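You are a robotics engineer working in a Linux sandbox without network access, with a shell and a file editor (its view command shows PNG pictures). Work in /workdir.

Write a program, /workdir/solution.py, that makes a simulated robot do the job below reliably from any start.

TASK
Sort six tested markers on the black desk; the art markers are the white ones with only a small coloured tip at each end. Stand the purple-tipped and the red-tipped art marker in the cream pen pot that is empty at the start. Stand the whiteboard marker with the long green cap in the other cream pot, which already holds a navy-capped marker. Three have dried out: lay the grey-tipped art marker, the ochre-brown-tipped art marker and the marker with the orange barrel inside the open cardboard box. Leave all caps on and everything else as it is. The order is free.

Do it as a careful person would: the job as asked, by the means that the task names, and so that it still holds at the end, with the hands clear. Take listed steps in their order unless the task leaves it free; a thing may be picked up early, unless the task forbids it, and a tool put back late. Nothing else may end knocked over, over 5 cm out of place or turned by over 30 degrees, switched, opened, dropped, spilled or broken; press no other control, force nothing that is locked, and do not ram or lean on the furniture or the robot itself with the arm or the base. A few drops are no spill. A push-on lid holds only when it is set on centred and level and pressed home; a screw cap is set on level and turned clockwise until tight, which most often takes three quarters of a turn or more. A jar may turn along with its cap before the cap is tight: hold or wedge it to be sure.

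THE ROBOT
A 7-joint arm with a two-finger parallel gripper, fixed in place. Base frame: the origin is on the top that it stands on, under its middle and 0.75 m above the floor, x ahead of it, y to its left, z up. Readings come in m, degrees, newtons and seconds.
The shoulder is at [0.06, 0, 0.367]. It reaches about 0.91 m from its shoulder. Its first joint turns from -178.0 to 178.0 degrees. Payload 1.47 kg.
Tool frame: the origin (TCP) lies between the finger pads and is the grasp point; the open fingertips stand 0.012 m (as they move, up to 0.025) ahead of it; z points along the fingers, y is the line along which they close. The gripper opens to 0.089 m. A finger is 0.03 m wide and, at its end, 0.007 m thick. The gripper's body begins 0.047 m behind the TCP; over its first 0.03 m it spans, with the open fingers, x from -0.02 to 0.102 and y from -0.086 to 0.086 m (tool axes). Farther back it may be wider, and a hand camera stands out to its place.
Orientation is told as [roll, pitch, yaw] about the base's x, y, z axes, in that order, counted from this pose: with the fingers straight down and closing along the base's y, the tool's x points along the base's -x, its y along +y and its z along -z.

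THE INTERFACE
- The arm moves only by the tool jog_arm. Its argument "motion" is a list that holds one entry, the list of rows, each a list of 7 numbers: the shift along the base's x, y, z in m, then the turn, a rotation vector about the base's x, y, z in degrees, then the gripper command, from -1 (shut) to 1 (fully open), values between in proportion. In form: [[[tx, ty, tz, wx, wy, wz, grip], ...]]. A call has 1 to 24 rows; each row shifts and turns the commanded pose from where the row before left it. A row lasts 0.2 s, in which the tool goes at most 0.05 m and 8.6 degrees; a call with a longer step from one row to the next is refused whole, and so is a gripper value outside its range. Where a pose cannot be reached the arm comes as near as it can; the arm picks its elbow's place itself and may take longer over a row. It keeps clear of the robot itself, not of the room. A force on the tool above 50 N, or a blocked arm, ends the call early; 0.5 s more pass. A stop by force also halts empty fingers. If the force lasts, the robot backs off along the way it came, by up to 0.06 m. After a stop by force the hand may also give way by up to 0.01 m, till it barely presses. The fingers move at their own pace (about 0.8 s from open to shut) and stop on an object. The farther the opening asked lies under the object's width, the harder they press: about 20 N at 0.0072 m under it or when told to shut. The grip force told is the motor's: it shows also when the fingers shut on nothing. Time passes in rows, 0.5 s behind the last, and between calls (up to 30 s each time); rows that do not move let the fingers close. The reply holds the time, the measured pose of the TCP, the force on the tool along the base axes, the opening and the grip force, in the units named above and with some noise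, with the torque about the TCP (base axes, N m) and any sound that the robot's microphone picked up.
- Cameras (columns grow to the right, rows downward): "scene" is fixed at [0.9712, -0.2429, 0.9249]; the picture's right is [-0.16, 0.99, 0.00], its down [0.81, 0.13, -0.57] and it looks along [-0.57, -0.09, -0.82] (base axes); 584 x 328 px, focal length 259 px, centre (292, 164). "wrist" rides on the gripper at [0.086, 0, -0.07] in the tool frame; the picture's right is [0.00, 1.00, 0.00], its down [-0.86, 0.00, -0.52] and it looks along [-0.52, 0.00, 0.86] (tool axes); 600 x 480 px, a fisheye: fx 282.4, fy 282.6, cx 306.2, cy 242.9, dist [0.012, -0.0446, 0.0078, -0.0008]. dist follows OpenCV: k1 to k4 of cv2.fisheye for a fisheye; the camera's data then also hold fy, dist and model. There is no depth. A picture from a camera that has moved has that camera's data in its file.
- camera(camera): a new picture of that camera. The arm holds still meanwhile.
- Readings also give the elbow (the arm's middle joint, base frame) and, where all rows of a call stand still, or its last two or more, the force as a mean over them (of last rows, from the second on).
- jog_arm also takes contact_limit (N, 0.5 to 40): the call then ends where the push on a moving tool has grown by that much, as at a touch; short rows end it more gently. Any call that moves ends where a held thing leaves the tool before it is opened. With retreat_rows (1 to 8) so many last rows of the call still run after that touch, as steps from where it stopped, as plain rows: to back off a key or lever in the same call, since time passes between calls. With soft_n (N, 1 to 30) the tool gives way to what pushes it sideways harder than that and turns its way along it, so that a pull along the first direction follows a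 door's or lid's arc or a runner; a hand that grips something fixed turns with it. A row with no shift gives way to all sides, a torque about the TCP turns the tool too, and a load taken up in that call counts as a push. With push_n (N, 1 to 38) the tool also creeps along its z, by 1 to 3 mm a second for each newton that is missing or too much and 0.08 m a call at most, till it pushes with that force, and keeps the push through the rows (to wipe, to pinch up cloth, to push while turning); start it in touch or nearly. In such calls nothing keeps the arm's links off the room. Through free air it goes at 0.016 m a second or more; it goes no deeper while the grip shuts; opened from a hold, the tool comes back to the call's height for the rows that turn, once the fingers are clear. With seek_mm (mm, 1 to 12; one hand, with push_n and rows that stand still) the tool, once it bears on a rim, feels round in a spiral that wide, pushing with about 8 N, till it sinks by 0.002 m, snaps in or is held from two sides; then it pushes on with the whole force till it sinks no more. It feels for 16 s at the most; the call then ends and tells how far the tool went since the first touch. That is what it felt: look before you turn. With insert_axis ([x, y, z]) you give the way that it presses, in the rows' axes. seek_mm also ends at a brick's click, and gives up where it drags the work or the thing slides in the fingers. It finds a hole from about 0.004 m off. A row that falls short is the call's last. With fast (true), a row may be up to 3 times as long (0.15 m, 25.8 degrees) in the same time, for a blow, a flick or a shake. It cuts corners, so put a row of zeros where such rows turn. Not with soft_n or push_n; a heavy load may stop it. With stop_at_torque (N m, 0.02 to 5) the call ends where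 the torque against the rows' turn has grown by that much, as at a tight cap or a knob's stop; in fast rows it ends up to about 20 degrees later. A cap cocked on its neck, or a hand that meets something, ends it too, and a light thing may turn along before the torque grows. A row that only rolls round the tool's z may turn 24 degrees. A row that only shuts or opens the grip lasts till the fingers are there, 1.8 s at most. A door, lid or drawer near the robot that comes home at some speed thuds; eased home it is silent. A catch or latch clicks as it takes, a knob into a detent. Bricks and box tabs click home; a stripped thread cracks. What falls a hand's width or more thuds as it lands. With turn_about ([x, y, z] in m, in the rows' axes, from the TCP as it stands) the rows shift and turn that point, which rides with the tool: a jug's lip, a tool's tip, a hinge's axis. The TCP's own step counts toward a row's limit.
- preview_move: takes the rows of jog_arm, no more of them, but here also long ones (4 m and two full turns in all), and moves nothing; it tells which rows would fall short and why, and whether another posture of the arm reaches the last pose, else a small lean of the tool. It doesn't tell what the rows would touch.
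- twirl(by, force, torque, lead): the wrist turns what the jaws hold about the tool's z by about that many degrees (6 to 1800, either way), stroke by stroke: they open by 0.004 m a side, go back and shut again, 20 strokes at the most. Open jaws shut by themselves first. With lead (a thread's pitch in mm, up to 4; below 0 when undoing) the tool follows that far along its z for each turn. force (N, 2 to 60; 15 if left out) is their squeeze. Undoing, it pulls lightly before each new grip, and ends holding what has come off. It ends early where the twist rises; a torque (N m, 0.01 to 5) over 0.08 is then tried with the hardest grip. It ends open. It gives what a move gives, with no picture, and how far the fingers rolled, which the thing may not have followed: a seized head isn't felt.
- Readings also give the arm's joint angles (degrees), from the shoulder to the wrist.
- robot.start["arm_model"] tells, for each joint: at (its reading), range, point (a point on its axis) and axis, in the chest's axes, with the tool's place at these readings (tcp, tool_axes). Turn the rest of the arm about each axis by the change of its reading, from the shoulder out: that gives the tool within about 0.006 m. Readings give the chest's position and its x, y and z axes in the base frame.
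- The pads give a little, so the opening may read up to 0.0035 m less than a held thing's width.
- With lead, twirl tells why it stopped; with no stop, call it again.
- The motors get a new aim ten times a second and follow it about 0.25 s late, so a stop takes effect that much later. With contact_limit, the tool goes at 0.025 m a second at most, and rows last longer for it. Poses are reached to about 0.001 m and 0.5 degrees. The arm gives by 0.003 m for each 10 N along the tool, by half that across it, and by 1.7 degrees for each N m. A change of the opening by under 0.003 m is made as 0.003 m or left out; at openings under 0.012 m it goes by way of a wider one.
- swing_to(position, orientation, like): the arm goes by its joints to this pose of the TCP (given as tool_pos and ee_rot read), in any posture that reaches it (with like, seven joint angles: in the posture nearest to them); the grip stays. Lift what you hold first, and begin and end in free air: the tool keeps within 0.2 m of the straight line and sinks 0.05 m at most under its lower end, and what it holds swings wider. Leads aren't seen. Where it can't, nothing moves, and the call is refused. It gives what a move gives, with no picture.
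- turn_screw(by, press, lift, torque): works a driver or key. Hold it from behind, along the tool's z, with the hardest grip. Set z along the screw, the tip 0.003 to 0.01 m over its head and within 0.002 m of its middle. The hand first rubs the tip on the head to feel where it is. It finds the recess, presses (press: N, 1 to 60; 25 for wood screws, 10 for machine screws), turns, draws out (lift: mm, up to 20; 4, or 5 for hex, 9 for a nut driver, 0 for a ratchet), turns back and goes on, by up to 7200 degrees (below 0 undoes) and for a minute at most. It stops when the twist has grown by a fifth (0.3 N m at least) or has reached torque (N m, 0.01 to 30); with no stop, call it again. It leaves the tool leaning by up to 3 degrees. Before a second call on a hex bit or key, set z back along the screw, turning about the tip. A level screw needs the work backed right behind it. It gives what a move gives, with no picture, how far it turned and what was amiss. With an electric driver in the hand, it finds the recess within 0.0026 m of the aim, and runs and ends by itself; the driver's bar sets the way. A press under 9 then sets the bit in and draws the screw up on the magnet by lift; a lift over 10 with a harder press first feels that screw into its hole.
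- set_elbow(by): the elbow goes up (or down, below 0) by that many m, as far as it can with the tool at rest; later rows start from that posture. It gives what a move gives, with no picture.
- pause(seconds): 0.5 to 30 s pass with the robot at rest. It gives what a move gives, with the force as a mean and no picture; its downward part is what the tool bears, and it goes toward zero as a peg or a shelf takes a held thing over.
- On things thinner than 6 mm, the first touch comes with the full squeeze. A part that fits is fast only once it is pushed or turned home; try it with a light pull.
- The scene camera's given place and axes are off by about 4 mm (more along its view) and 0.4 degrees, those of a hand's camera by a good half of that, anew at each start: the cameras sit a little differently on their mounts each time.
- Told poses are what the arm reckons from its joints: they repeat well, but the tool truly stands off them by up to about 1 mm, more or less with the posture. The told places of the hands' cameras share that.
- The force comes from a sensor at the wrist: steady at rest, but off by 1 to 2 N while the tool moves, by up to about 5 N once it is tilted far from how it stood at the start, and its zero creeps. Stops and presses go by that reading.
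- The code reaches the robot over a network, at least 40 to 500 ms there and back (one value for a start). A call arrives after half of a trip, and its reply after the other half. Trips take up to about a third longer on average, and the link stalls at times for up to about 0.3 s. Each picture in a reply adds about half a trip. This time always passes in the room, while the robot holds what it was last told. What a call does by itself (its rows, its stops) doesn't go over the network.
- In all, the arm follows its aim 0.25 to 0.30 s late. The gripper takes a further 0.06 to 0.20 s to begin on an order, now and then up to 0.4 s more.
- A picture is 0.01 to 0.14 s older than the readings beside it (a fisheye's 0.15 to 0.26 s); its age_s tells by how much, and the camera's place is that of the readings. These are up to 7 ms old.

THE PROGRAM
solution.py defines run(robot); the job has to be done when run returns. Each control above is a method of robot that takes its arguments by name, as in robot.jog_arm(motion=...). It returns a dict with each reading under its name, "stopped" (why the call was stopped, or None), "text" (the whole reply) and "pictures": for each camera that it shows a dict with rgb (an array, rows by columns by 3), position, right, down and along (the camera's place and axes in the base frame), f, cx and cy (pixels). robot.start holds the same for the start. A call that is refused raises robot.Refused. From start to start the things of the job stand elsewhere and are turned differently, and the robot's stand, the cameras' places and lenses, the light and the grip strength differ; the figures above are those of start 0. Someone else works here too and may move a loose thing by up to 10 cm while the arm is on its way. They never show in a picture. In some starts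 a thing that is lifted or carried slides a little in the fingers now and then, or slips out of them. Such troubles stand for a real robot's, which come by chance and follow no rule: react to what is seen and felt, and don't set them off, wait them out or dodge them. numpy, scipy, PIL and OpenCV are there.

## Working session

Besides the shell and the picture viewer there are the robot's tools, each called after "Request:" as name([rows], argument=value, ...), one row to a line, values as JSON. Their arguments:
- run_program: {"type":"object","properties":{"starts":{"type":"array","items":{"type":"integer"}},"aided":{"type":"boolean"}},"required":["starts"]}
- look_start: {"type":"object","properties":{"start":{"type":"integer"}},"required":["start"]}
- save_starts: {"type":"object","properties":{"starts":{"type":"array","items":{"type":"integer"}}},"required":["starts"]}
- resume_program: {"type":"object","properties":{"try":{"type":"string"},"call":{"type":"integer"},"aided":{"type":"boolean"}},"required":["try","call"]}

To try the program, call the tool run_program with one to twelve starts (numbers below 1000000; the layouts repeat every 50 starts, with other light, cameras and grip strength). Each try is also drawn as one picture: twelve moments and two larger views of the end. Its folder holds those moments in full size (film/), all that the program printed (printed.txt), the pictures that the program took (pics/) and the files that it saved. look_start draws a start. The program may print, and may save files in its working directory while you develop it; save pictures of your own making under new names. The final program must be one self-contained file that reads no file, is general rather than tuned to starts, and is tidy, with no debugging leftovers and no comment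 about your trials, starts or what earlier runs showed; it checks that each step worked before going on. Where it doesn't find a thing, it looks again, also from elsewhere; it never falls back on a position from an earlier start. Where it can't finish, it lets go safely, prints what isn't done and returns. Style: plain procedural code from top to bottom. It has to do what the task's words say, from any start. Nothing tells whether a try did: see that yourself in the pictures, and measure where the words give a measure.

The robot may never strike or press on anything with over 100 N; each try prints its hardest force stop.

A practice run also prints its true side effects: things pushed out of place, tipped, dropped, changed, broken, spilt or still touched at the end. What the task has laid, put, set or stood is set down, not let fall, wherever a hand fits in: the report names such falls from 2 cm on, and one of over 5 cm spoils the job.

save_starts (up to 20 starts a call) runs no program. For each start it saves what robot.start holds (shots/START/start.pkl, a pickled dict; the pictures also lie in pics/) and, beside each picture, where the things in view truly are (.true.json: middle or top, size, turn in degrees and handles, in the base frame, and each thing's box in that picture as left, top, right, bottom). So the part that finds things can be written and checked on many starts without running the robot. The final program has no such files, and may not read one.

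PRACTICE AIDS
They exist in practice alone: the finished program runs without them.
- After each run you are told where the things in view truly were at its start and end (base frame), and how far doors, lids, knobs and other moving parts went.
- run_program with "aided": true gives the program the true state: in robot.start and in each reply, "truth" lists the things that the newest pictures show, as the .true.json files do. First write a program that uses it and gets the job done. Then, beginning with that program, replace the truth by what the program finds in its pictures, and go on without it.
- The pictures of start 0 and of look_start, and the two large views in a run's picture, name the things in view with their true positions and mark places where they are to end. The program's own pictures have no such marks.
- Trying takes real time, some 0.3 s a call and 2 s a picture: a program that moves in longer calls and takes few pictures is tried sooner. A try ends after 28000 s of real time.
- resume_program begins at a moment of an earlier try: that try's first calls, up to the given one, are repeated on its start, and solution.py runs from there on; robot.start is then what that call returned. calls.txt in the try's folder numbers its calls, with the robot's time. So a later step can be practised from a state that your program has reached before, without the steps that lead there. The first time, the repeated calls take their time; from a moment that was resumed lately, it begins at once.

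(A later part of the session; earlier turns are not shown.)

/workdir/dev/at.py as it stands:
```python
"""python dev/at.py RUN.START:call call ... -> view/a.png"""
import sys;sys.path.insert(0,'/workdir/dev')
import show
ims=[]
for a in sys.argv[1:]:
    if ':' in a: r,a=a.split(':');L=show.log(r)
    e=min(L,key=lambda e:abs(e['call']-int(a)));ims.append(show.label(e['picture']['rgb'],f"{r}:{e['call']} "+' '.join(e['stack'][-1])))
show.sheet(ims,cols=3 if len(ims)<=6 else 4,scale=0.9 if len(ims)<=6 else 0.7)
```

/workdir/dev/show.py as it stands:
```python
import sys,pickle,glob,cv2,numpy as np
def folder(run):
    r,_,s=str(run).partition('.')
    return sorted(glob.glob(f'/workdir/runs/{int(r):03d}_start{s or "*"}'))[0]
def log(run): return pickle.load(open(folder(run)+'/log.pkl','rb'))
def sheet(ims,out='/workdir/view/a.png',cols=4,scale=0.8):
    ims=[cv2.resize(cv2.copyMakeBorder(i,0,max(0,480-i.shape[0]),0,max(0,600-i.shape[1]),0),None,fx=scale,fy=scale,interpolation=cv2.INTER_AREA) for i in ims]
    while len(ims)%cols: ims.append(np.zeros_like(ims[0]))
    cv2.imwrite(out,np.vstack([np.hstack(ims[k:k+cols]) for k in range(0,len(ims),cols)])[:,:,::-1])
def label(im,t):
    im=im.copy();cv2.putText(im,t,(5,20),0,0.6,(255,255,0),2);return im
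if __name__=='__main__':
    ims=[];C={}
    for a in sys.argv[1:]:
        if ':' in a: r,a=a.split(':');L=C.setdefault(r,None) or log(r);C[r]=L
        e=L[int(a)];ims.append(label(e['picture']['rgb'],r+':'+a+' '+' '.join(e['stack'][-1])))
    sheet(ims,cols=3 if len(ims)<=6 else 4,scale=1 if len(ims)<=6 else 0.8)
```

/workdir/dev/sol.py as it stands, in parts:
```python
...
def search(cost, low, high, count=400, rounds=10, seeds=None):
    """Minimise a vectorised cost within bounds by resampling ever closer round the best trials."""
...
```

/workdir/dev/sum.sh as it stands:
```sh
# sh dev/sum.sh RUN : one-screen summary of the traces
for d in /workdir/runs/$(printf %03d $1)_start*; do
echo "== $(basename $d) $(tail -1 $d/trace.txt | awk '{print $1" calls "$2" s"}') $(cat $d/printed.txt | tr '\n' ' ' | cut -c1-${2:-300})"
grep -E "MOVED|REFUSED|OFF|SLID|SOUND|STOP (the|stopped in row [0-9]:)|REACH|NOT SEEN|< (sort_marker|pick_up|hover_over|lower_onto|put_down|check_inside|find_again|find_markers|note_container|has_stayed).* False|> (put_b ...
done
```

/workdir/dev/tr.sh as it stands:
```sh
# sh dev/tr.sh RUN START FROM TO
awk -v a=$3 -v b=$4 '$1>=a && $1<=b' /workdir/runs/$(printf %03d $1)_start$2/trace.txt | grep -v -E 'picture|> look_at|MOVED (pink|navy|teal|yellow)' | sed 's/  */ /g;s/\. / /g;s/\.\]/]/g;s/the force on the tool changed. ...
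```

Request:
run_program(starts=[107,109,115,118,119,120,121,122,123,125,126,128])

```text
start 107: the program ran to its end; ended at 369 s after 223 calls; force stops 0; side effects: none; picture: runs/014_start107/film.png
truly, at the start (base frame, m): purple-tipped art marker middle [0.54, 0.07, 0.007], turned 0.0 degrees; front pen pot middle [0.815, 0.235, 0.057], turned 143.0 degrees; green-capped Fernsteep whiteboard marker middle [0.63, 0.082, 0.008], turned 0.0 degrees; back pen pot middle [0.707, 0.378, 0.057], turned 20.0 degrees; brown-tipped art marker middle [0.72, 0.03, 0.007], turned 0.0 degrees; cardboard box top [0.241, 0.074, 0.003], turned -158.0 degrees; orange permanent marker middle [0.46, 0.082, 0.008], turned 0.0 degrees; grey-tipped art marker middle [0.79, 0.03, 0.007], turned 0.0 degrees; red-tipped art marker middle [0.59, -0.06, 0.007], turned 90.0 degrees; fine end cap middle [0.53, -0.06, 0.007], turned 90.0 degrees; chisel end cap middle [0.54, 0.01, 0.007], turned 180.0 degrees; chisel end cap middle [0.65, -0.06, 0.007], turned -90.0 degrees; marker cap middle [0.46, 0.143, 0.008], turned 0.0 degrees
truly, at the end (base frame, m): purple-tipped art marker middle [0.829, 0.241, 0.079], turned -66.0 degrees; front pen pot middle [0.815, 0.235, 0.057], turned 143.0 degrees; green-capped Fernsteep whiteboard marker middle [0.698, 0.388, 0.065], turned 12.0 degrees; back pen pot middle [0.707, 0.378, 0.057], turned 20.0 degrees; brown-tipped art marker middle [0.231, 0.094, 0.011], turned 113.0 degrees; cardboard box top [0.241, 0.074, 0.003], turned -159.0 degrees; orange permanent marker middle [0.247, 0.046, 0.012], turned -72.0 degrees; grey-tipped art marker middle [0.242, 0.074, 0.011], turned -67.0 degrees; red-tipped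 art marker middle [0.796, 0.231, 0.079], turned -78.0 degrees; chisel end cap middle [0.287, 0.117, 0.011], turned -67.0 degrees; chisel end cap middle [0.297, 0.097, 0.011], turned 113.0 degrees; cardboard box middle [0.241, 0.074, 0.023], turned -159.0 degrees; marker cap middle [0.304, 0.065, 0.012], turned -72.0 degrees; fine end cap middle [0.175, 0.07, 0.011], turned 113.0 degrees; fine end cap middle [0.186, 0.05, 0.011], turned -67.0 degrees; paper sheet middle [0.449, 0.279, 0.001], its own corners [[0.3, 0.174, 0.0], [0.597, 0.174, 0.002], [0.597, 0.383, 0.002], [0.3, 0.384, 0.001]], 100% lying open
cpu 48 real 422

start 109: the program ran to its end; ended at 440 s after 236 calls; force stops 0; side effects: none; picture: runs/014_start109/film.png
truly, at the start (base frame, m): purple-tipped art marker middle [0.64, 0.07, 0.007], turned 0.0 degrees; front pen pot middle [0.848, 0.242, 0.057], turned -162.0 degrees; green-capped Fernsteep whiteboard marker middle [0.73, 0.082, 0.008], turned 0.0 degrees; back pen pot middle [0.807, 0.378, 0.057], turned 20.0 degrees; brown-tipped art marker middle [0.82, 0.03, 0.007], turned 0.0 degrees; cardboard box top [0.256, 0.066, 0.003], turned -66.0 degrees; orange permanent marker middle [0.56, 0.082, 0.008], turned 0.0 degrees; grey-tipped art marker middle [0.89, 0.03, 0.007], turned 0.0 degrees; red-tipped art marker middle [0.69, -0.06, 0.007], turned 90.0 degrees; cardboard box middle [0.256, 0.066, 0.023], turned -66.0 degrees; marker cap middle [0.56, 0.143, 0.008], turned 0.0 degrees; paper sheet middle [0.548, 0.278, 0.001], its own corners [[0.4, 0.173, 0.0], [0.697, 0.174, 0.002], [0.696, 0.383, 0.002], [0.399, 0.383, 0.001]], 100% lying open; spare paper sheet middle [0.55, 0.275, 0.0], its own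 corners [[0.4, 0.173, 0.0], [0.697, 0.168, 0.0], [0.701, 0.378, 0.0], [0.404, 0.383, 0.0]], 100% lying open; chisel end cap middle [0.438, 0.4, 0.007], turned -176.0 degrees; chisel end cap middle [0.454, 0.4, 0.007], turned -176.0 degrees; fine end cap middle [0.64, 0.13, 0.007], turned 0.0 degrees
truly, at the end (base frame, m): purple-tipped art marker middle [0.872, 0.242, 0.079], turned -71.0 degrees; front pen pot middle [0.848, 0.242, 0.057], turned -162.0 degrees; green-capped Fernsteep whiteboard marker middle [0.806, 0.381, 0.073], turned 125.0 degrees; back pen pot middle [0.808, 0.378, 0.057], turned 20.0 degrees; brown-tipped art marker middle [0.245, 0.062, 0.011], turned -154.0 degrees; cardboard box top [0.255, 0.066, 0.003], turned -66.0 degrees; orange permanent marker middle [0.225, 0.05, 0.012], turned -156.0 degrees; grey-tipped art marker middle [0.268, 0.074, 0.011], turned -154.0 degrees; red-tipped art marker middle [0.844, 0.246, 0.079], turned -66.0 degrees; fine end cap middle [0.294, 0.019, 0.011], turned -154.0 degrees; fine end cap middle [0.271, 0.008, 0.011], turned -154.0 degrees; cardboard box middle [0.255, 0.066, 0.023], turned -66.0 degrees; marker cap middle [0.25, -0.006, 0.012], turned -156.0 degrees; chisel end cap middle [0.242, 0.128, 0.011], turned 26.0 degrees; chisel end cap middle [0.219, 0.116, 0.011], turned 26.0 degrees; spare paper sheet middle [0.55, 0.275, 0.0], its own corners [[0.4, 0.173, 0.0], [0.697, 0.168, 0.0], [0.701, 0.378, 0.0], [0.404, 0.383, 0.0]], 100% lying open
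cpu 50 real 468

start 115: the program ran to its end; ended at 426 s after 237 calls; force stops 0; side effects: none; picture: runs/014_start115/film.png
truly, at the start (base frame, m): purple-tipped art marker middle [0.64, 0.07, 0.007], turned 0.0 degrees; front pen pot middle [0.84, 0.213, 0.057], turned -114.0 degrees; green-capped Fernsteep whiteboard marker middle [0.73, 0.082, 0.008], turned 0.0 degrees; back pen pot middle [0.807, 0.378, 0.057], turned 20.0 degrees; brown-tipped art marker middle [0.82, 0.03, 0.007], turned 0.0 degrees; cardboard box top [0.23, 0.011, 0.003], turned 19.0 degrees; orange permanent marker middle [0.56, 0.082, 0.008], turned 0.0 degrees; grey-tipped art marker middle [0.89, 0.03, 0.007], turned 0.0 degrees; red-tipped art marker middle [0.69, -0.06, 0.007], turned 90.0 degrees; cardboard box middle [0.23, 0.011, 0.023], turned 19.0 degrees; marker cap middle [0.56, 0.143, 0.008], turned 0.0 degrees; chisel end cap middle [0.64, 0.01, 0.007], turned 180.0 degrees; fine end cap middle [0.64, 0.13, 0.007], turned 0.0 degrees; fine end cap middle [0.63, -0.06, 0.007], turned 90.0 degrees; spare paper sheet middle [0.55, 0.275, 0.0], its own corners [[0.4, 0.173, 0.0], [0.697, 0.168, 0.0], [0.701, 0.378, 0.0], [0.404, 0.383, 0.0]], 100% lying open; paper sheet middle [0.548, 0.278, 0.001], its own corners [[0.4, 0.173, 0.0], [0.697, 0.174, 0.002], [0.696, 0.383, 0.002], [0.399, 0.383, 0.001]], 100% lying open
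truly, at the end (base frame, m): purple-tipped art marker middle [0.849, 0.226, 0.079], turned -86.0 degrees; front pen pot middle [0.84, 0.213, 0.057], turned -114.0 degrees; green-capped Fernsteep whiteboard marker middle [0.807, 0.381, 0.074], turned 105.0 degrees; back pen pot middle [0.808, 0.378, 0.057], turned 20.0 degrees; brown-tipped art marker middle [0.243, -0.009, 0.011], turned 110.0 degrees; cardboard box top [0.23, 0.011, 0.003], turned 20.0 degrees; orange permanent marker middle [0.223, 0.034, 0.012], turned -72.0 degrees; grey-tipped art marker middle [0.23, 0.018, 0.011], turned 107.0 degrees; red-tipped art marker middle [0.839, 0.199, 0.079], turned -70.0 degrees; marker cap middle [0.281, 0.053, 0.012], turned -72.0 degrees; fine end cap middle [0.288, 0.036, 0.011], turned 107.0 degrees; chisel end cap middle [0.299, 0.012, 0.011], turned -70.0 degrees; cardboard box middle [0.23, 0.011, 0.023], turned 20.0 degrees; chisel end cap middle [0.173, 0.0, 0.011], turned -73.0 degrees; fine end cap middle [0.186, -0.029, 0.011], turned 110.0 degrees; spare paper sheet middle [0.55, 0.275, 0.0], its own corners [[0.4, 0.173, 0.0], [0.697, 0.168, 0.0], [0.701, 0.378, 0.0], [0.404, 0.383, 0.0]], 100% lying open
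cpu 50 real 469

start 118: the program ran to its end; ended at 466 s after 231 calls; force stops 0; side effects: none; picture: runs/014_start118/film.png
truly, at the start (base frame, m): purple-tipped art marker middle [0.64, 0.07, 0.007], turned 0.0 degrees; front pen pot middle [0.861, 0.237, 0.057], turned 166.0 degrees; green-capped Fernsteep whiteboard marker middle [0.73, 0.082, 0.008], turned 0.0 degrees; back pen pot middle [0.807, 0.378, 0.057], turned 20.0 degrees; brown-tipped art marker middle [0.82, 0.03, 0.007], turned 0.0 degrees; cardboard box top [0.23, 0.053, 0.003], turned -154.0 degrees; orange permanent marker middle [0.56, 0.082, 0.008], turned 0.0 degrees; grey-tipped art marker middle [0.89, 0.03, 0.007], turned 0.0 degrees; red-tipped art marker middle [0.69, -0.06, 0.007], turned 90.0 degrees; marker cap middle [0.56, 0.143, 0.008], turned 0.0 degrees; paper sheet middle [0.548, 0.278, 0.001], its own corners [[0.4, 0.173, 0.0], [0.697, 0.174, 0.002], [0.696, 0.383, 0.002], [0.399, 0.383, 0.001]], 100% lying open; spare paper sheet middle [0.55, 0.275, 0.0], its own corners [[0.4, 0.173, 0.0], [0.697, 0.168, 0.0], [0.701, 0.378, 0.0], [0.404, 0.383, 0.0]], 100% lying open; chisel end cap middle [0.438, 0.4, 0.007], turned -176.0 degrees; chisel end cap middle [0.454, 0.4, 0.007], turned -176.0 degrees; chisel end cap middle [0.486, 0.401, 0.007], turned -177.0 degrees; chisel end cap middle [0.502, 0.401, 0.007], turned -178.0 degrees
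truly, at the end (base frame, m): purple-tipped art marker middle [0.878, 0.247, 0.079], turned -67.0 degrees; front pen pot middle [0.861, 0.237, 0.057], turned 166.0 degrees; green-capped Fernsteep whiteboard marker middle [0.808, 0.379, 0.074], turned 102.0 degrees; back pen pot middle [0.807, 0.378, 0.057], turned 20.0 degrees; brown-tipped art marker middle [0.243, 0.029, 0.011], turned -65.0 degrees; cardboard box top [0.228, 0.055, 0.003], turned -153.0 degrees; orange permanent marker middle [0.217, 0.079, 0.012], turned -61.0 degrees; grey-tipped art marker middle [0.232, 0.053, 0.011], turned -62.0 degrees; red-tipped art marker middle [0.853, 0.234, 0.079], turned -68.0 degrees; marker cap middle [0.27, 0.108, 0.012], turned -61.0 degrees; fine end cap middle [0.285, 0.082, 0.011], turned -62.0 degrees; fine end cap middle [0.298, 0.054, 0.011], turned -65.0 degrees; cardboard box middle [0.228, 0.055, 0.023], turned -153.0 degrees; chisel end cap middle [0.179, 0.025, 0.011], turned 118.0 degrees; chisel end cap middle [0.189, 0.004, 0.011], turned 115.0 degrees; paper sheet middle [0.548, 0.278, 0.001], its own corners [[0.4, 0.173, 0.0], [0.697, 0.174, 0.002], [0.696, 0.383, 0.002], [0.399, 0.383, 0.001]], 100% lying open
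cpu 49 real 507

start 119: the program ran to its end; ended at 402 s after 241 calls; force stops 0; side effects: none; picture: runs/014_start119/film.png
truly, at the start (base frame, m): purple-tipped art marker middle [0.64, 0.07, 0.007], turned 0.0 degrees; front pen pot middle [0.867, 0.213, 0.057], turned 52.0 degrees; green-capped Fernsteep whiteboard marker middle [0.73, 0.082, 0.008], turned 0.0 degrees; back pen pot middle [0.807, 0.378, 0.057], turned 20.0 degrees; brown-tipped art marker middle [0.82, 0.03, 0.007], turned 0.0 degrees; cardboard box top [0.273, 0.139, 0.003], turned 47.0 degrees; orange permanent marker middle [0.56, 0.082, 0.008], turned 0.0 degrees; grey-tipped art marker middle [0.89, 0.03, 0.007], turned 0.0 degrees; red-tipped art marker middle [0.69, -0.06, 0.007], turned 90.0 degrees; fine end cap middle [0.63, -0.06, 0.007], turned 90.0 degrees; chisel end cap middle [0.64, 0.01, 0.007], turned 180.0 degrees; marker cap middle [0.56, 0.143, 0.008], turned 0.0 degrees; cardboard box middle [0.273, 0.139, 0.023], turned 47.0 degrees; fine end cap middle [0.64, 0.13, 0.007], turned 0.0 degrees
truly, at the end (base frame, m): purple-tipped art marker middle [0.88, 0.22, 0.079], turned -68.0 degrees; front pen pot middle [0.867, 0.213, 0.057], turned 52.0 degrees; green-capped Fernsteep whiteboard marker middle [0.803, 0.383, 0.064], turned -57.0 degrees; back pen pot middle [0.807, 0.378, 0.057], turned 20.0 degrees; brown-tipped art marker middle [0.288, 0.122, 0.011], turned 136.0 degrees; cardboard box top [0.273, 0.139, 0.003], turned 47.0 degrees; orange permanent marker middle [0.259, 0.157, 0.012], turned 136.0 degrees; grey-tipped art marker middle [0.27, 0.14, 0.011], turned 136.0 degrees; red-tipped art marker middle [0.856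, 0.21, 0.079], turned -86.0 degrees; chisel end cap middle [0.312, 0.183, 0.011], turned -44.0 degrees; cardboard box middle [0.273, 0.139, 0.023], turned 47.0 degrees; chisel end cap middle [0.33, 0.164, 0.011], turned -44.0 degrees; marker cap middle [0.217, 0.114, 0.012], turned 136.0 degrees; fine end cap middle [0.228, 0.097, 0.011], turned 136.0 degrees; fine end cap middle [0.246, 0.078, 0.011], turned 136.0 degrees; black-capped Inkwold whiteboard marker middle [0.367, 0.446, 0.008], turned 4.0 degrees
cpu 50 real 450

start 120: the program ran to its end; ended at 316 s after 201 calls; force stops 0; side effects: none; picture: runs/014_start120/film.png
truly, at the start (base frame, m): purple-tipped art marker middle [0.54, 0.07, 0.007], turned 0.0 degrees; front pen pot middle [0.808, 0.21, 0.057], turned -178.0 degrees; green-capped Fernsteep whiteboard marker middle [0.63, 0.082, 0.008], turned 0.0 degrees; back pen pot middle [0.707, 0.378, 0.057], turned 20.0 degrees; brown-tipped art marker middle [0.72, 0.03, 0.007], turned 0.0 degrees; cardboard box top [0.219, 0.137, 0.003], turned -101.0 degrees; orange permanent marker middle [0.46, 0.082, 0.008], turned 0.0 degrees; grey-tipped art marker middle [0.79, 0.03, 0.007], turned 0.0 degrees; red-tipped art marker middle [0.59, -0.06, 0.007], turned 90.0 degrees; paper sheet middle [0.448, 0.278, 0.001], its own corners [[0.3, 0.173, 0.0], [0.597, 0.174, 0.002], [0.596, 0.383, 0.002], [0.299, 0.383, 0.001]], 100% lying open; spare paper sheet middle [0.45, 0.275, 0.0], its own corners [[0.3, 0.173, 0.0], [0.597, 0.168, 0.0], [0.601, 0.378, 0.0], [0.304, 0.383, 0.0]], 100% lying open; chisel end cap middle [0.45, 0.401, 0.007], turned -178.0 degrees; chisel end cap middle [0.466, 0.403, 0.007], turned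 -178.0 degrees; chisel end cap middle [0.418, 0.401, 0.007], turned -178.0 degrees; chisel end cap middle [0.434, 0.404, 0.007], turned -178.0 degrees; chisel end cap middle [0.482, 0.402, 0.007], turned -179.0 degrees
truly, at the end (base frame, m): purple-tipped art marker middle [0.82, 0.208, 0.079], turned -81.0 degrees; front pen pot middle [0.808, 0.21, 0.057], turned -178.0 degrees; green-capped Fernsteep whiteboard marker middle [0.693, 0.39, 0.065], turned 8.0 degrees; back pen pot middle [0.707, 0.378, 0.057], turned 20.0 degrees; brown-tipped art marker middle [0.244, 0.136, 0.011], turned 169.0 degrees; cardboard box top [0.223, 0.137, 0.003], turned -101.0 degrees; orange permanent marker middle [0.194, 0.142, 0.012], turned -13.0 degrees; grey-tipped art marker middle [0.214, 0.139, 0.011], turned 166.0 degrees; red-tipped art marker middle [0.789, 0.214, 0.079], turned -92.0 degrees; chisel end cap middle [0.228, 0.198, 0.011], turned -14.0 degrees; chisel end cap middle [0.255, 0.195, 0.011], turned -11.0 degrees; marker cap middle [0.208, 0.201, 0.012], turned -13.0 degrees; cardboard box middle [0.223, 0.137, 0.023], turned -101.0 degrees; fine end cap middle [0.232, 0.077, 0.011], turned 169.0 degrees; fine end cap middle [0.199, 0.081, 0.011], turned 166.0 degrees; chisel end cap middle [0.338, 0.4, 0.007], turned -176.0 degrees
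cpu 43 real 379

start 121: the program ran to its end; ended at 312 s after 189 calls; force stops 0; side effects: none; picture: runs/014_start121/film.png
truly, at the start (base frame, m): purple-tipped art marker middle [0.54, 0.07, 0.007], turned 0.0 degrees; front pen pot middle [0.784, 0.215, 0.057], turned -152.0 degrees; green-capped Fernsteep whiteboard marker middle [0.63, 0.082, 0.008], turned 0.0 degrees; back pen pot middle [0.707, 0.378, 0.057], turned 20.0 degrees; brown-tipped art marker middle [0.72, 0.03, 0.007], turned 0.0 degrees; cardboard box top [0.289, 0.067, 0.003], turned 35.0 degrees; orange permanent marker middle [0.46, 0.082, 0.008], turned 0.0 degrees; grey-tipped art marker middle [0.79, 0.03, 0.007], turned 0.0 degrees; red-tipped art marker middle [0.59, -0.06, 0.007], turned 90.0 degrees; cardboard box middle [0.289, 0.067, 0.023], turned 35.0 degrees; marker cap middle [0.46, 0.143, 0.008], turned 0.0 degrees; fine end cap middle [0.54, 0.13, 0.007], turned 0.0 degrees; spare paper sheet middle [0.45, 0.275, 0.0], its own corners [[0.3, 0.173, 0.0], [0.597, 0.168, 0.0], [0.601, 0.378, 0.0], [0.304, 0.383, 0.0]], 100% lying open; paper sheet middle [0.448, 0.278, 0.001], its own corners [[0.3, 0.173, 0.0], [0.597, 0.174, 0.002], [0.596, 0.383, 0.002], [0.299, 0.383, 0.001]], 100% lying open; chisel end cap middle [0.54, 0.01, 0.007], turned 180.0 degrees
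truly, at the end (base frame, m): purple-tipped art marker middle [0.795, 0.207, 0.079], turned -66.0 degrees; front pen pot middle [0.784, 0.215, 0.057], turned -152.0 degrees; green-capped Fernsteep whiteboard marker middle [0.691, 0.383, 0.065], turned 1.0 degrees; back pen pot middle [0.707, 0.378, 0.057], turned 20.0 degrees; brown-tipped art marker middle [0.301, 0.049, 0.011], turned 127.0 degrees; cardboard box top [0.291, 0.065, 0.003], turned 35.0 degrees; orange permanent marker middle [0.274, 0.083, 0.012], turned -57.0 degrees; grey-tipped art marker middle [0.286, 0.07, 0.011], turned 125.0 degrees; red-tipped art marker middle [0.768, 0.223, 0.079], turned -76.0 degrees; marker cap middle [0.325, 0.116, 0.012], turned -57.0 degrees; chisel end cap middle [0.335, 0.104, 0.011], turned -55.0 degrees; chisel end cap middle [0.349, 0.085, 0.011], turned -53.0 degrees; cardboard box middle [0.291, 0.065, 0.023], turned 35.0 degrees; fine end cap middle [0.237, 0.036, 0.011], turned 125.0 degrees; fine end cap middle [0.253, 0.013, 0.011], turned 127.0 degrees; spare paper sheet middle [0.45, 0.275, 0.0], its own corners [[0.3, 0.173, 0.0], [0.597, 0.168, 0.0], [0.601, 0.378, 0.0], [0.304, 0.383, 0.0]], 100% lying open
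cpu 43 real 374

start 122: the program ran to its end; ended at 306 s after 190 calls; force stops 0; side effects: none; picture: runs/014_start122/film.png
truly, at the start (base frame, m): purple-tipped art marker middle [0.54, 0.07, 0.007], turned 0.0 degrees; front pen pot middle [0.812, 0.209, 0.057], turned -105.0 degrees; green-capped Fernsteep whiteboard marker middle [0.63, 0.082, 0.008], turned 0.0 degrees; back pen pot middle [0.707, 0.378, 0.057], turned 20.0 degrees; brown-tipped art marker middle [0.72, 0.03, 0.007], turned 0.0 degrees; cardboard box top [0.328, 0.032, 0.003], turned -116.0 degrees; orange permanent marker middle [0.46, 0.082, 0.008], turned 0.0 degrees; grey-tipped art marker middle [0.79, 0.03, 0.007], turned 0.0 degrees; red-tipped art marker middle [0.59, -0.06, 0.007], turned 90.0 degrees; cardboard box middle [0.328, 0.032, 0.023], turned -116.0 degrees; fine end cap middle [0.53, -0.06, 0.007], turned 90.0 degrees; chisel end cap middle [0.54, 0.01, 0.007], turned 180.0 degrees
truly, at the end (base frame, m): purple-tipped art marker middle [0.823, 0.222, 0.079], turned -81.0 degrees; front pen pot middle [0.812, 0.209, 0.057], turned -105.0 degrees; green-capped Fernsteep whiteboard marker middle [0.695, 0.391, 0.065], turned 7.0 degrees; back pen pot middle [0.707, 0.378, 0.057], turned 20.0 degrees; brown-tipped art marker middle [0.35, 0.021, 0.011], turned -25.0 degrees; cardboard box top [0.331, 0.031, 0.003], turned -115.0 degrees; orange permanent marker middle [0.305, 0.042, 0.012], turned -23.0 degrees; grey-tipped art marker middle [0.32, 0.035, 0.012], turned 157.0 degrees; red-tipped art marker middle [0.8, 0.204, 0.079], turned -71.0 degrees; chisel end cap middle [0.344, 0.09, 0.012], turned -23.0 degrees; fine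 end cap middle [0.375, 0.075, 0.011], turned -25.0 degrees; marker cap middle [0.328, 0.098, 0.012], turned -23.0 degrees; cardboard box middle [0.331, 0.031, 0.023], turned -115.0 degrees; fine end cap middle [0.297, -0.021, 0.012], turned 157.0 degrees; chisel end cap middle [0.325, -0.034, 0.011], turned 155.0 degrees; spare paper sheet middle [0.45, 0.275, 0.0], its own corners [[0.3, 0.173, 0.0], [0.597, 0.168, 0.0], [0.601, 0.378, 0.0], [0.304, 0.383, 0.0]], 100% lying open
cpu 43 real 371

start 123: the program ran to its end; ended at 397 s after 236 calls; force stops 0; side effects: none; picture: runs/014_start123/film.png
truly, at the start (base frame, m): purple-tipped art marker middle [0.64, 0.07, 0.007], turned 0.0 degrees; front pen pot middle [0.838, 0.24, 0.057], turned 64.0 degrees; green-capped Fernsteep whiteboard marker middle [0.73, 0.082, 0.008], turned 0.0 degrees; back pen pot middle [0.807, 0.378, 0.057], turned 20.0 degrees; brown-tipped art marker middle [0.82, 0.03, 0.007], turned 0.0 degrees; cardboard box top [0.238, 0.028, 0.003], turned -70.0 degrees; orange permanent marker middle [0.56, 0.082, 0.008], turned 0.0 degrees; grey-tipped art marker middle [0.89, 0.03, 0.007], turned 0.0 degrees; red-tipped art marker middle [0.69, -0.06, 0.007], turned 90.0 degrees; fine end cap middle [0.63, -0.06, 0.007], turned 90.0 degrees
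truly, at the end (base frame, m): purple-tipped art marker middle [0.84, 0.254, 0.079], turned -70.0 degrees; front pen pot middle [0.838, 0.24, 0.057], turned 64.0 degrees; green-capped Fernsteep whiteboard marker middle [0.81, 0.365, 0.069], turned 119.0 degrees; back pen pot middle [0.808, 0.377, 0.057], turned 20.0 degrees; brown-tipped art marker middle [0.225, 0.022, 0.011], turned -160.0 degrees; cardboard box top [0.237, 0.028, 0.003], turned -70.0 degrees; orange permanent marker middle [0.209, 0.016, 0.012], turned 21.0 degrees; grey-tipped art marker middle [0.243, 0.03, 0.011], turned -161.0 degrees; red-tipped art marker middle [0.835, 0.223, 0.079], turned -78.0 degrees; fine end cap middle [0.263, -0.027, 0.011], turned -161.0 degrees; fine end cap middle [0.245, -0.034, 0.011], turned -160.0 degrees; cardboard box middle [0.237, 0.028, 0.023], turned -70.0 degrees; chisel end cap middle [0.224, 0.086, 0.011], turned 19.0 degrees; chisel end cap middle [0.204, 0.079, 0.011], turned 20.0 degrees; marker cap middle [0.188, 0.073, 0.012], turned 21.0 degrees; spare paper sheet middle [0.55, 0.275, 0.0], its own corners [[0.4, 0.173, 0.0], [0.697, 0.168, 0.0], [0.701, 0.378, 0.0], [0.404, 0.383, 0.0]], 100% lying open
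cpu 51 real 431

start 125: the program ran to its end; ended at 397 s after 237 calls; force stops 0; side effects: none; picture: runs/014_start125/film.png
truly, at the start (base frame, m): purple-tipped art marker middle [0.64, 0.07, 0.007], turned 0.0 degrees; front pen pot middle [0.912, 0.182, 0.057], turned 24.0 degrees; green-capped Fernsteep whiteboard marker middle [0.73, 0.082, 0.008], turned 0.0 degrees; back pen pot middle [0.807, 0.378, 0.057], turned 20.0 degrees; brown-tipped art marker middle [0.82, 0.03, 0.007], turned 0.0 degrees; cardboard box top [0.304, 0.053, 0.003], turned -79.0 degrees; orange permanent marker middle [0.56, 0.082, 0.008], turned 0.0 degrees; grey-tipped art marker middle [0.89, 0.03, 0.007], turned 0.0 degrees; red-tipped art marker middle [0.69, -0.06, 0.007], turned 90.0 degrees; cardboard box middle [0.304, 0.053, 0.023], turned -79.0 degrees; fine end cap middle [0.63, -0.06, 0.007], turned 90.0 degrees; chisel end cap middle [0.64, 0.01, 0.007], turned 180.0 degrees; marker cap middle [0.56, 0.143, 0.008], turned 0.0 degrees; fine end cap middle [0.64, 0.13, 0.007], turned 0.0 degrees
truly, at the end (base frame, m): purple-tipped art marker middle [0.918, 0.194, 0.079], turned -72.0 degrees; front pen pot middle [0.912, 0.182, 0.057], turned 24.0 degrees; green-capped Fernsteep whiteboard marker middle [0.804, 0.382, 0.065], turned -73.0 degrees; back pen pot middle [0.808, 0.378, 0.057], turned 20.0 degrees; brown-tipped art marker middle [0.325, 0.057, 0.011], turned 8.0 degrees; cardboard box top [0.305, 0.053, 0.003], turned -79.0 degrees; orange permanent marker middle [0.28, 0.044, 0.012], turned 13.0 degrees; grey-tipped art marker middle [0.298, 0.052, 0.011], turned -167.0 degrees; red-tipped art marker middle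 [0.909, 0.172, 0.079], turned -72.0 degrees; fine end cap middle [0.316, 0.117, 0.011], turned 8.0 degrees; chisel end cap middle [0.284, 0.11, 0.011], turned 13.0 degrees; cardboard box middle [0.305, 0.053, 0.023], turned -79.0 degrees; marker cap middle [0.267, 0.103, 0.012], turned 13.0 degrees; chisel end cap middle [0.334, -0.002, 0.011], turned -172.0 degrees; fine end cap middle [0.311, -0.007, 0.011], turned -167.0 degrees; paper sheet middle [0.548, 0.278, 0.001], its own corners [[0.4, 0.173, 0.0], [0.697, 0.174, 0.002], [0.696, 0.383, 0.002], [0.399, 0.383, 0.001]], 100% lying open
cpu 51 real 442

start 126: the program ran to its end; ended at 472 s after 227 calls; force stops 0; side effects: none; picture: runs/014_start126/film.png
truly, at the start (base frame, m): purple-tipped art marker middle [0.64, 0.07, 0.007], turned 0.0 degrees; front pen pot middle [0.857, 0.237, 0.057], turned -161.0 degrees; green-capped Fernsteep whiteboard marker middle [0.73, 0.082, 0.008], turned 0.0 degrees; back pen pot middle [0.807, 0.378, 0.057], turned 20.0 degrees; brown-tipped art marker middle [0.82, 0.03, 0.007], turned 0.0 degrees; cardboard box top [0.272, 0.08, 0.003], turned -109.0 degrees; orange permanent marker middle [0.56, 0.082, 0.008], turned 0.0 degrees; grey-tipped art marker middle [0.89, 0.03, 0.007], turned 0.0 degrees; red-tipped art marker middle [0.69, -0.06, 0.007], turned 90.0 degrees; fine end cap middle [0.63, -0.06, 0.007], turned 90.0 degrees; chisel end cap middle [0.64, 0.01, 0.007], turned 180.0 degrees; cardboard box middle [0.272, 0.08, 0.023], turned -109.0 degrees
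truly, at the end (base frame, m): purple-tipped art marker middle [0.873, 0.241, 0.079], turned -80.0 degrees; front pen pot middle [0.857, 0.237, 0.057], turned -161.0 degrees; green-capped Fernsteep whiteboard marker middle [0.805, 0.397, 0.064], turned -30.0 degrees; back pen pot middle [0.807, 0.378, 0.057], turned 20.0 degrees; brown-tipped art marker middle [0.296, 0.071, 0.011], turned 160.0 degrees; cardboard box top [0.273, 0.08, 0.003], turned -108.0 degrees; orange permanent marker middle [0.24, 0.086, 0.012], turned -16.0 degrees; grey-tipped art marker middle [0.261, 0.085, 0.011], turned 161.0 degrees; red-tipped art marker middle [0.844, 0.227, 0.079], turned -64.0 degrees; chisel end cap middle [0.317, 0.127, 0.011], turned -20.0 degrees; fine end cap middle [0.28, 0.142, 0.011], turned 161.0 degrees; marker cap middle [0.257, 0.145, 0.012], turned -16.0 degrees; cardboard box middle [0.273, 0.08, 0.023], turned -108.0 degrees; chisel end cap middle [0.241, 0.028, 0.011], turned -19.0 degrees; fine end cap middle [0.275, 0.014, 0.011], turned 160.0 degrees; paper sheet middle [0.548, 0.278, 0.001], its own corners [[0.4, 0.173, 0.0], [0.697, 0.174, 0.002], [0.696, 0.383, 0.002], [0.399, 0.383, 0.001]], 100% lying open
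cpu 49 real 482

start 128: the program ran to its end; ended at 411 s after 243 calls; force stops 0; side effects: none; picture: runs/014_start128/film.png
truly, at the start (base frame, m): purple-tipped art marker middle [0.64, 0.07, 0.007], turned 0.0 degrees; front pen pot middle [0.842, 0.23, 0.057], turned 7.0 degrees; green-capped Fernsteep whiteboard marker middle [0.73, 0.082, 0.008], turned 0.0 degrees; back pen pot middle [0.807, 0.378, 0.057], turned 20.0 degrees; brown-tipped art marker middle [0.82, 0.03, 0.007], turned 0.0 degrees; cardboard box top [0.267, -0.052, 0.003], turned -17.0 degrees; orange permanent marker middle [0.56, 0.082, 0.008], turned 0.0 degrees; grey-tipped art marker middle [0.89, 0.03, 0.007], turned 0.0 degrees; red-tipped art marker middle [0.69, -0.06, 0.007], turned 90.0 degrees; chisel end cap middle [0.438, 0.4, 0.007], turned -176.0 degrees; chisel end cap middle [0.454, 0.4, 0.007], turned -176.0 degrees; chisel end cap middle [0.486, 0.401, 0.007], turned -177.0 degrees; chisel end cap middle [0.502, 0.401, 0.007], turned -178.0 degrees; navy-capped Dolmiska whiteboard marker middle [0.385, 0.448, 0.008], turned 4.0 degrees; black-capped Inkwold whiteboard marker middle [0.367, 0.446, 0.008], turned 4.0 degrees; chisel end cap middle [0.518, 0.401, 0.007], turned -178.0 degrees
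truly, at the end (base frame, m): purple-tipped art marker middle [0.855, 0.237, 0.079], turned -77.0 degrees; front pen pot middle [0.842, 0.23, 0.057], turned 7.0 degrees; green-capped Fernsteep whiteboard marker middle [0.807, 0.381, 0.074], turned 106.0 degrees; back pen pot middle [0.807, 0.378, 0.057], turned 20.0 degrees; brown-tipped art marker middle [0.274, -0.026, 0.011], turned 75.0 degrees; cardboard box top [0.267, -0.052, 0.003], turned -17.0 degrees; orange permanent marker middle [0.257, -0.078, 0.012], turned -109.0 degrees; grey-tipped art marker middle [0.266, -0.054, 0.011], turned 74.0 degrees; red-tipped art marker middle [0.829, 0.221, 0.079], turned -67.0 degrees; chisel end cap middle [0.332, -0.042, 0.011], turned -105.0 degrees; cardboard box middle [0.267, -0.052, 0.023], turned -17.0 degrees; chisel end cap middle [0.323, -0.07, 0.011], turned -106.0 degrees; marker cap middle [0.314, -0.098, 0.012], turned -109.0 degrees; fine end cap middle [0.216, -0.011, 0.011], turned 75.0 degrees; fine end cap middle [0.207, -0.038, 0.011], turned 74.0 degrees; spare paper sheet middle [0.55, 0.275, 0.0], its own corners [[0.4, 0.173, 0.0], [0.697, 0.168, 0.0], [0.701, 0.378, 0.0], [0.404, 0.383, 0.0]], 100% lying open
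cpu 51 real 448
```

```bash
cd /workdir && sh dev/sum.sh 14 200 16
```

```text
== 014_start107 223 calls 368.5 s cpu 48 real 422 
 36 48.8 swing [0.399 0.072 0.186] [ 21 -1 -2 142 -15 52 -16] w 0.0156 OFF [-12 0 12 -0 0 0 -0] 
 70 103.0 REFUSED swing_to it found no way there; nothing moved
101 156.8 REFUSED swing_to it found no way there; nothing moved
186 307.6 swing [0.322 0.15 0.232] [ 22 -8 1 141 10 68 144] w 0.0000 STOP the held thing left the tool; the commanded pose is now the measured one
186 307.6 SOUND heard: thud
188 311.1 < put_down box False 
188 311.1 > put_back
188 311.1 < sort_marker grey False 
188 311.1 > find_again grey
197 327.6 swing [0.245 0.228 0.155] [ 62 -2 -14 150 4 49 -163] w 0.0324 OFF [-14 0 14 -0 1 0 -1] 
== 014_start109 236 calls 439.0 s cpu 50 real 468 
 65 113.5 SLID [[-29.4, -0.0, 3.318], [83.516, -0.0, 103.571]] [[-32.669, 0.0, 4.302], [87.317, 0.0, 95.976]]
 97 171.9 REFUSED swing_to it found no way there; nothing moved
130 232.9 REFUSED swing_to it found no way there; nothing moved
133 238.6 REFUSED swing_to it found no way there; nothing moved
== 014_start115 237 calls 425.8 s cpu 50 real 469 
 75 120.4 REFUSED swing_to it found no way there; nothing moved
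 79 127.7 SLID [[83.285, -0.0, 103.992], [-29.804, -0.0, 3.933]] [[74.933, 0.0, 112.99], [-27.751, 0.0, 2.279]]
107 178.6 REFUSED swing_to it found no way there; nothing moved
== 014_start118 231 calls 464.9 s cpu 49 real 507 
 66 120.6 REFUSED swing_to it found no way there; nothing moved
== 014_start119 241 calls 401.9 s cpu 50 real 450 
 71 105.9 REFUSED swing_to it found no way there; nothing moved
136 216.4 REFUSED swing_to it found no way there; nothing moved
== 014_start120 201 calls 315.9 s cpu 43 real 379 
128 197.9 REFUSED swing_to it found no way there; nothing moved
== 014_start121 189 calls 311.4 s cpu 43 real 374 
== 014_start122 190 calls 306.1 s cpu 43 real 371 
== 014_start123 236 calls 397.2 s cpu 51 real 431 
== 014_start125 237 calls 396.8 s cpu 51 real 442 
 70 109.5 REFUSED swing_to it found no way there; nothing moved
131 216.6 REFUSED swing_to it found no way there; nothing moved
134 221.4 REFUSED swing_to it found no way there; nothing moved
== 014_start126 227 calls 471.2 s cpu 49 real 482 
 65 119.5 REFUSED swing_to it found no way there; nothing moved
126 252.4 REFUSED swing_to it found no way there; nothing moved
== 014_start128 243 calls 410.2 s cpu 51 real 448 
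 73 115.1 REFUSED swing_to it found no way there; nothing moved
105 167.4 REFUSED swing_to it found no way there; nothing moved
218 366.8 jog [0.743 0.027 0.029] [ -8 69 9 61 12 51 -102] w 0.0319 F [-0.2 0.2 -0.1] STOP stopped in row 9: the force on the tool changed by as much as was asked; the co
```

```bash
cd /workdir && sh dev/tr.sh 14 107 175 190 | grep -v note_marker; echo; sh dev/tr.sh 12 101 163 177| grep -v note_marker; echo; grep -h -A0 "plan_grip grey" runs/01[24]*/trace.txt | sed 's/  */ /g'; python dev/at.py 14.107:180 188 194 12.101:169 177 183
```

```text
175 285.1 swing [0.466 0.187 0.186] [ 17 16 7 120 2 57 72] w 0.0324 
176 287.6 swing [0.658 0.143 0.181] [ 6 41 5 83 10 61 -14] w 0.0324 
177 290.1 swing [0.789 0.025 0.157] [ -5 65 3 47 19 65 -102] w 0.0324 
179 293.8 < hover_over grey True 
180 293.8 jog [0.787 0.023 0.072] [ -5 73 4 46 18 58 -105] w 0.0324 F [-0.3 -0.4 0.1] 
181 295.5 jog [0.787 0.023 0.031] [ -5 79 4 41 18 57 -104] w 0.0324 F [-0.3 -0.4 0.3] 
182 297.9 jog [0.787 0.023 0.031] [ -5 79 4 41 18 57 -104] w 0.0149 F [-0.3 -0.5 0.4] 
183 299.2 jog [0.787 0.023 0.157] [ -6 64 4 49 17 64 -102] w 0.0139 F [-0.2 0 -0.7] 
183 301.0 < pick_up grey True 
183 301.0 > put_down box
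183 301.0 < plan_rest grey box ([0.002, -0.001, 0.036, 0.01, 0.275], 1.254) 
184 301.0 swing [0.665 0.121 0.21 ] [ 5 39 2 81 16 66 -17] w 0.0137 
185 305.1 swing [0.491 0.159 0.239] [ 16 15 -2 112 14 68 68] w 0.0137 
186 307.6 swing [0.322 0.15 0.232] [ 22 -8 1 141 10 68 144] w 0.0000 STOP the held thing left the tool; the commanded pose is now the measured one
186 307.6 SOUND heard: thud
188 311.1 < note_container box True 0.65 
188 311.1 < note_contents box None orange brown 
188 311.1 < put_down box False 
188 311.1 > put_back
188 311.1 < put_back None 
188 311.1 < sort_marker grey False 
188 311.1 > find_again grey
188 311.1 > find_markers
189 311.1 jog [0.322 0.15 0.233] [ 22 -8 1 141 10 68 144] w 0.0888 F [0.1 0.2 0.2] 
190 313.4 swing [0.337 0.203 0.265] [ 29 -6 12 133 -7 71 158] w 0.0888 

163 277.0 jog [0.335 0.041 0.166] [ -2 -6 16 152 -8 51 159] w 0.0317 F [ 0.1 -0.1 0.3] 
164 281.4 swing [0.522 0.084 0.191] [ -3 18 13 117 -2 55 74] w 0.0317 
165 284.0 swing [0.683 0.071 0.187] [ -4 41 10 82 3 60 -10] w 0.0317 
166 286.7 swing [0.791 0.025 0.156] [ -6 65 9 47 7 64 -93] w 0.0317 
168 290.4 < hover_over grey True 
169 290.4 jog [0.785 0.027 0.07 ] [ -7 72 10 49 7 56 -98] w 0.0317 F [ 0.3 0.2 -0.3] 
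170 292.4 jog [0.785 0.028 0.032] [ -6 79 10 42 6 56 -98] w 0.0317 F [ 0.3 0 -0.2] 
171 294.7 jog [0.786 0.027 0.032] [ -6 78 10 43 6 55 -98] w 0.0144 F [ 0.4 -0.1 0 ] 
172 296.0 jog [0.785 0.028 0.156] [ -7 63 11 51 6 62 -96] w 0.0144 F [0.3 0.2 0 ] 
172 297.9 < pick_up grey True 
172 297.9 > put_down box
172 297.9 < plan_rest grey box ([-0.002, 0.003, 3.107, 0.015, 0.145], 2.090) 
173 297.9 swing [0.675 0.054 0.205] [ -4 39 7 82 8 64 -13] w 0.0144 
174 301.8 swing [0.525 0.055 0.231] [ 0 16 2 112 11 65 69] w 0.0137 
175 304.3 swing [0.368 0.052 0.225] [ 4 -6 -1 141 11 65 146] w 0.0000 STOP the held thing left the tool; the commanded pose is now the measured one
175 304.3 SOUND heard: thud
177 308.0 < note_container box True 0.82 
177 308.0 < note_contents box None orange brown 
177 308.0 < put_down box False 
177 308.0 > put_back
177 308.0 < put_back None 
177 308.0 < sort_marker grey False 
177 308.0 > find_again grey
177 308.0 > find_markers

179 290.2 < plan_grip grey box (1, [0.088, 0.078, 0.13], 6.582) 
--
162 277.0 < plan_grip grey box (-1, [0.256, 0.071, -0.084], 3.937) 
--
181 313.1 < plan_grip grey box (1, [0.241, 0.074, 0.028], 2.909) 
--
199 401.4 < plan_grip grey box (1, [-0.079, 0.087, 0.13], 478.127) 
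--
214 438.3 < plan_grip grey box (-1, [0.2, 0.078, 0.015], 2.116) 
--
190 365.2 < plan_grip grey box (1, [-0.072, 0.089, 0.13], 477.137) 
--
205 402.2 < plan_grip grey box (-1, [0.245, 0.066, 0.012], 1.436) 
--
180 303.1 < plan_grip grey box (-1, [0.164, 0.077, -0.084], 3.918) 
--
 53 95.5 < plan_grip grey box (1, [0.471, 0.069, -0.005], 2.123) 
--
171 274.1 < plan_grip grey box (-1, [0.17, 0.076, -0.08], 3.490) 
--
332 522.3 < plan_grip grey box (1, [0.086, 0.058, -0.13], 474.096) 
--
347 554.3 < plan_grip grey box (1, [0.298, 0.069, 0.005], 1.954) 
--
180 314.7 < plan_grip grey box (-1, [0.162, 0.057, -0.13], 6.802) 
--
 50 77.7 < plan_grip grey box (-1, [0.556, 0.068, -0.013], 2.643) 
--
173 280.5 < plan_grip grey box (1, [0.331, 0.067, -0.093], 3.491) 
--
192 315.8 < plan_grip grey box (-1, [0.293, 0.062, 0.036], 2.378) 
--
193 352.0 < plan_grip grey box (-1, [-0.077, 0.084, 0.13], 494.587) 
--
208 387.2 < plan_grip grey box (-1, [0.191, 0.077, -0.01], 1.829) 
--
194 343.5 < plan_grip grey box (1, [-0.057, 0.106, 0.13], 486.785) 
--
209 378.3 < plan_grip grey box (1, [0.416, 0.073, 0.007], 2.696) 
--
188 374.9 < plan_grip grey box (-1, [0.11, 0.059, -0.13], 471.853) 
--
203 414.1 < plan_grip grey box (1, [0.452, 0.074, 0.005], 1.628) 
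--
198 324.7 < plan_grip grey box (1, [-0.083, 0.094, 0.13], 463.736) 
--
213 356.8 < plan_grip grey box (-1, [0.208, 0.069, 0.019], 2.861) 
--
172 268.0 < plan_grip grey box (1, [0.204, 0.077, -0.053], 2.900) 
--
160 263.3 < plan_grip grey box (-1, [0.182, 0.069, -0.072], 3.452) 
--
161 256.7 < plan_grip grey box (1, [0.146, 0.076, -0.072], 3.217) 
--
193 318.5 < plan_grip grey box (-1, [0.078, 0.063, -0.13], 490.914) 
--
208 351.5 < plan_grip grey box (1, [0.407, 0.07, 0.011], 2.084) 
--
194 318.7 < plan_grip grey box (-1, [0.085, 0.066, -0.13], 473.617) 
--
209 350.1 < plan_grip grey box (-1, [0.117, 0.071, 0.007], 1.854) 
--
184 378.1 < plan_grip grey box (1, [0.071, 0.062, -0.13], 485.468) 
--
199 416.6 < plan_grip grey box (-1, [0.175, 0.073, -0.006], 1.468) 
--
196 323.8 < plan_grip grey box (-1, [-0.101, 0.083, 0.13], 480.542) 
--
211 356.0 < plan_grip grey box (1, [0.314, 0.067, -0.024], 1.551) 
```

View /workdir/view/a.png

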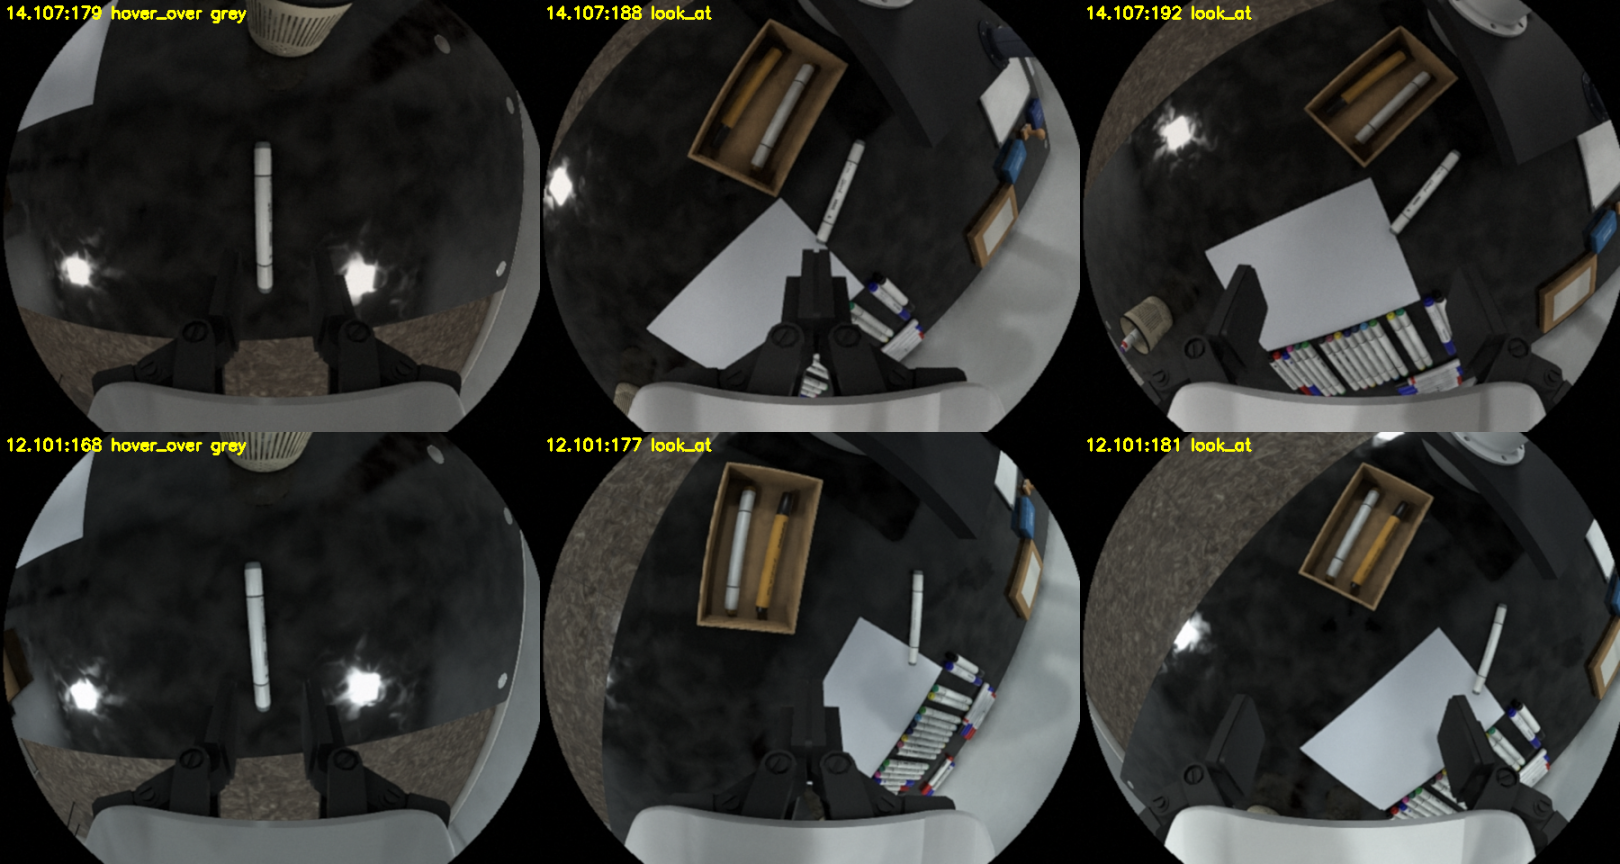

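```bash
cd /workdir/dev && cat > t_depth.py <<'EOF'
import glob,re,sys,numpy as np
rows=[]
for f in sorted(glob.glob('/workdir/runs/0*/trace.txt')):
    if int(f.split('/')[-2][:3]) not in map(int,sys.argv[1:]):continue
    L=open(f).read().split('\n');cur=None;pos=None
    for l in L:
        m=re.search(r'plan_grip (\w+) .*\[(.*)\], ([\d.]+)\)',l)
        if m:name=m[1];g=[float(x) for x in m[2].split(',')];cur=None;state=0
        m=re.search(r'(jog|swing) \[(.*?)\] \[.*?\] w ([\d.]+)',l)
        if m:
            p=[float(x) for x in m[2].split()];w=float(m[3])
            if '> pick_up' in pick and cur is None and w<0.018 and state==0:cur=[f.split('/')[-2],name,g,p[2],[w]];rows.append(cur);state=1
            elif cur and w<0.018:cur[4].append(w)
            elif cur:cur=None
        if '> pick_up' in l or '> rake_in' in l or '> find_containers' in l:pick=l
for r in rows:
    t,_,ro=r[2];low=r[3]-0.025*np.cos(t)*np.cos(ro)-0.015*abs(np.sin(t))
    r.append(low*1e3)
rows.sort(key=lambda r:-r[5])
print(len(rows),np.percentile([r[5] for r in rows],[0,10,50,90,100]))
for k,r in enumerate(rows):
    if k<14 or r[4][0]-min(r[4])>0.0004:print(k,r[0],r[1],r[2],'low %.1f'%r[5],'w',r[4][0],min(r[4]))
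EOF
python t_depth.py 9 11 12 14
```

```text
263 [-0.1283228   0.465143    1.22500319  2.37210316  5.11613865]
0 012_start127 grey [0.162, 0.057, -0.13] low 5.1 w 0.0144 0.0144
1 009_start17 grey [0.133, 0.07, -0.078] low 4.3 w 0.0144 0.0144
2 011_start88 grey [0.065, 0.075, 0.13] low 4.3 w 0.0149 0.0149
3 012_start101 grey [0.256, 0.071, -0.084] low 4.1 w 0.0144 0.0
4 012_start100 grey [0.088, 0.078, 0.13] low 4.0 w 0.0148 0.0148
5 012_start112 grey [0.17, 0.076, -0.08] low 3.9 w 0.0149 0.0149
6 014_start121 grey [0.182, 0.069, -0.072] low 3.8 w 0.0149 0.0149
7 011_start50 grey [0.044, 0.07, 0.13] low 3.6 w 0.0148 0.0148
8 009_start17 purple [0.713, 0.025, 0.0] low 3.3 w 0.0148 0.0148
9 009_start27 grey [0.166, 0.054, -0.13] low 3.1 w 0.0147 0.0144
10 011_start74 green [0.646, 0.019, 0.041] low 3.0 w 0.016 0.016
11 009_start4 green [0.45, 0.016, 0.042] low 3.0 w 0.0157 0.0157
12 012_start110 grey [0.164, 0.077, -0.084] low 3.0 w 0.015 0.015
13 011_start75 green [0.46, 0.017, 0.036] low 3.0 w 0.0155 0.0155
23 014_start107 grey [0.331, 0.067, -0.093] low 2.6 w 0.0149 0.0
37 014_start107 brown [0.394, 0.07, -0.006] low 2.2 w 0.0149 0.0144
186 014_start115 green [0.647, 0.023, 0.0] low 1.0 w 0.0164 0.016
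193 009_start6 green [0.468, 0.018, 0.043] low 0.9 w 0.016 0.0156
215 011_start57 green [0.802, 0.019, 0.003] low 0.8 w 0.016 0.0155
```

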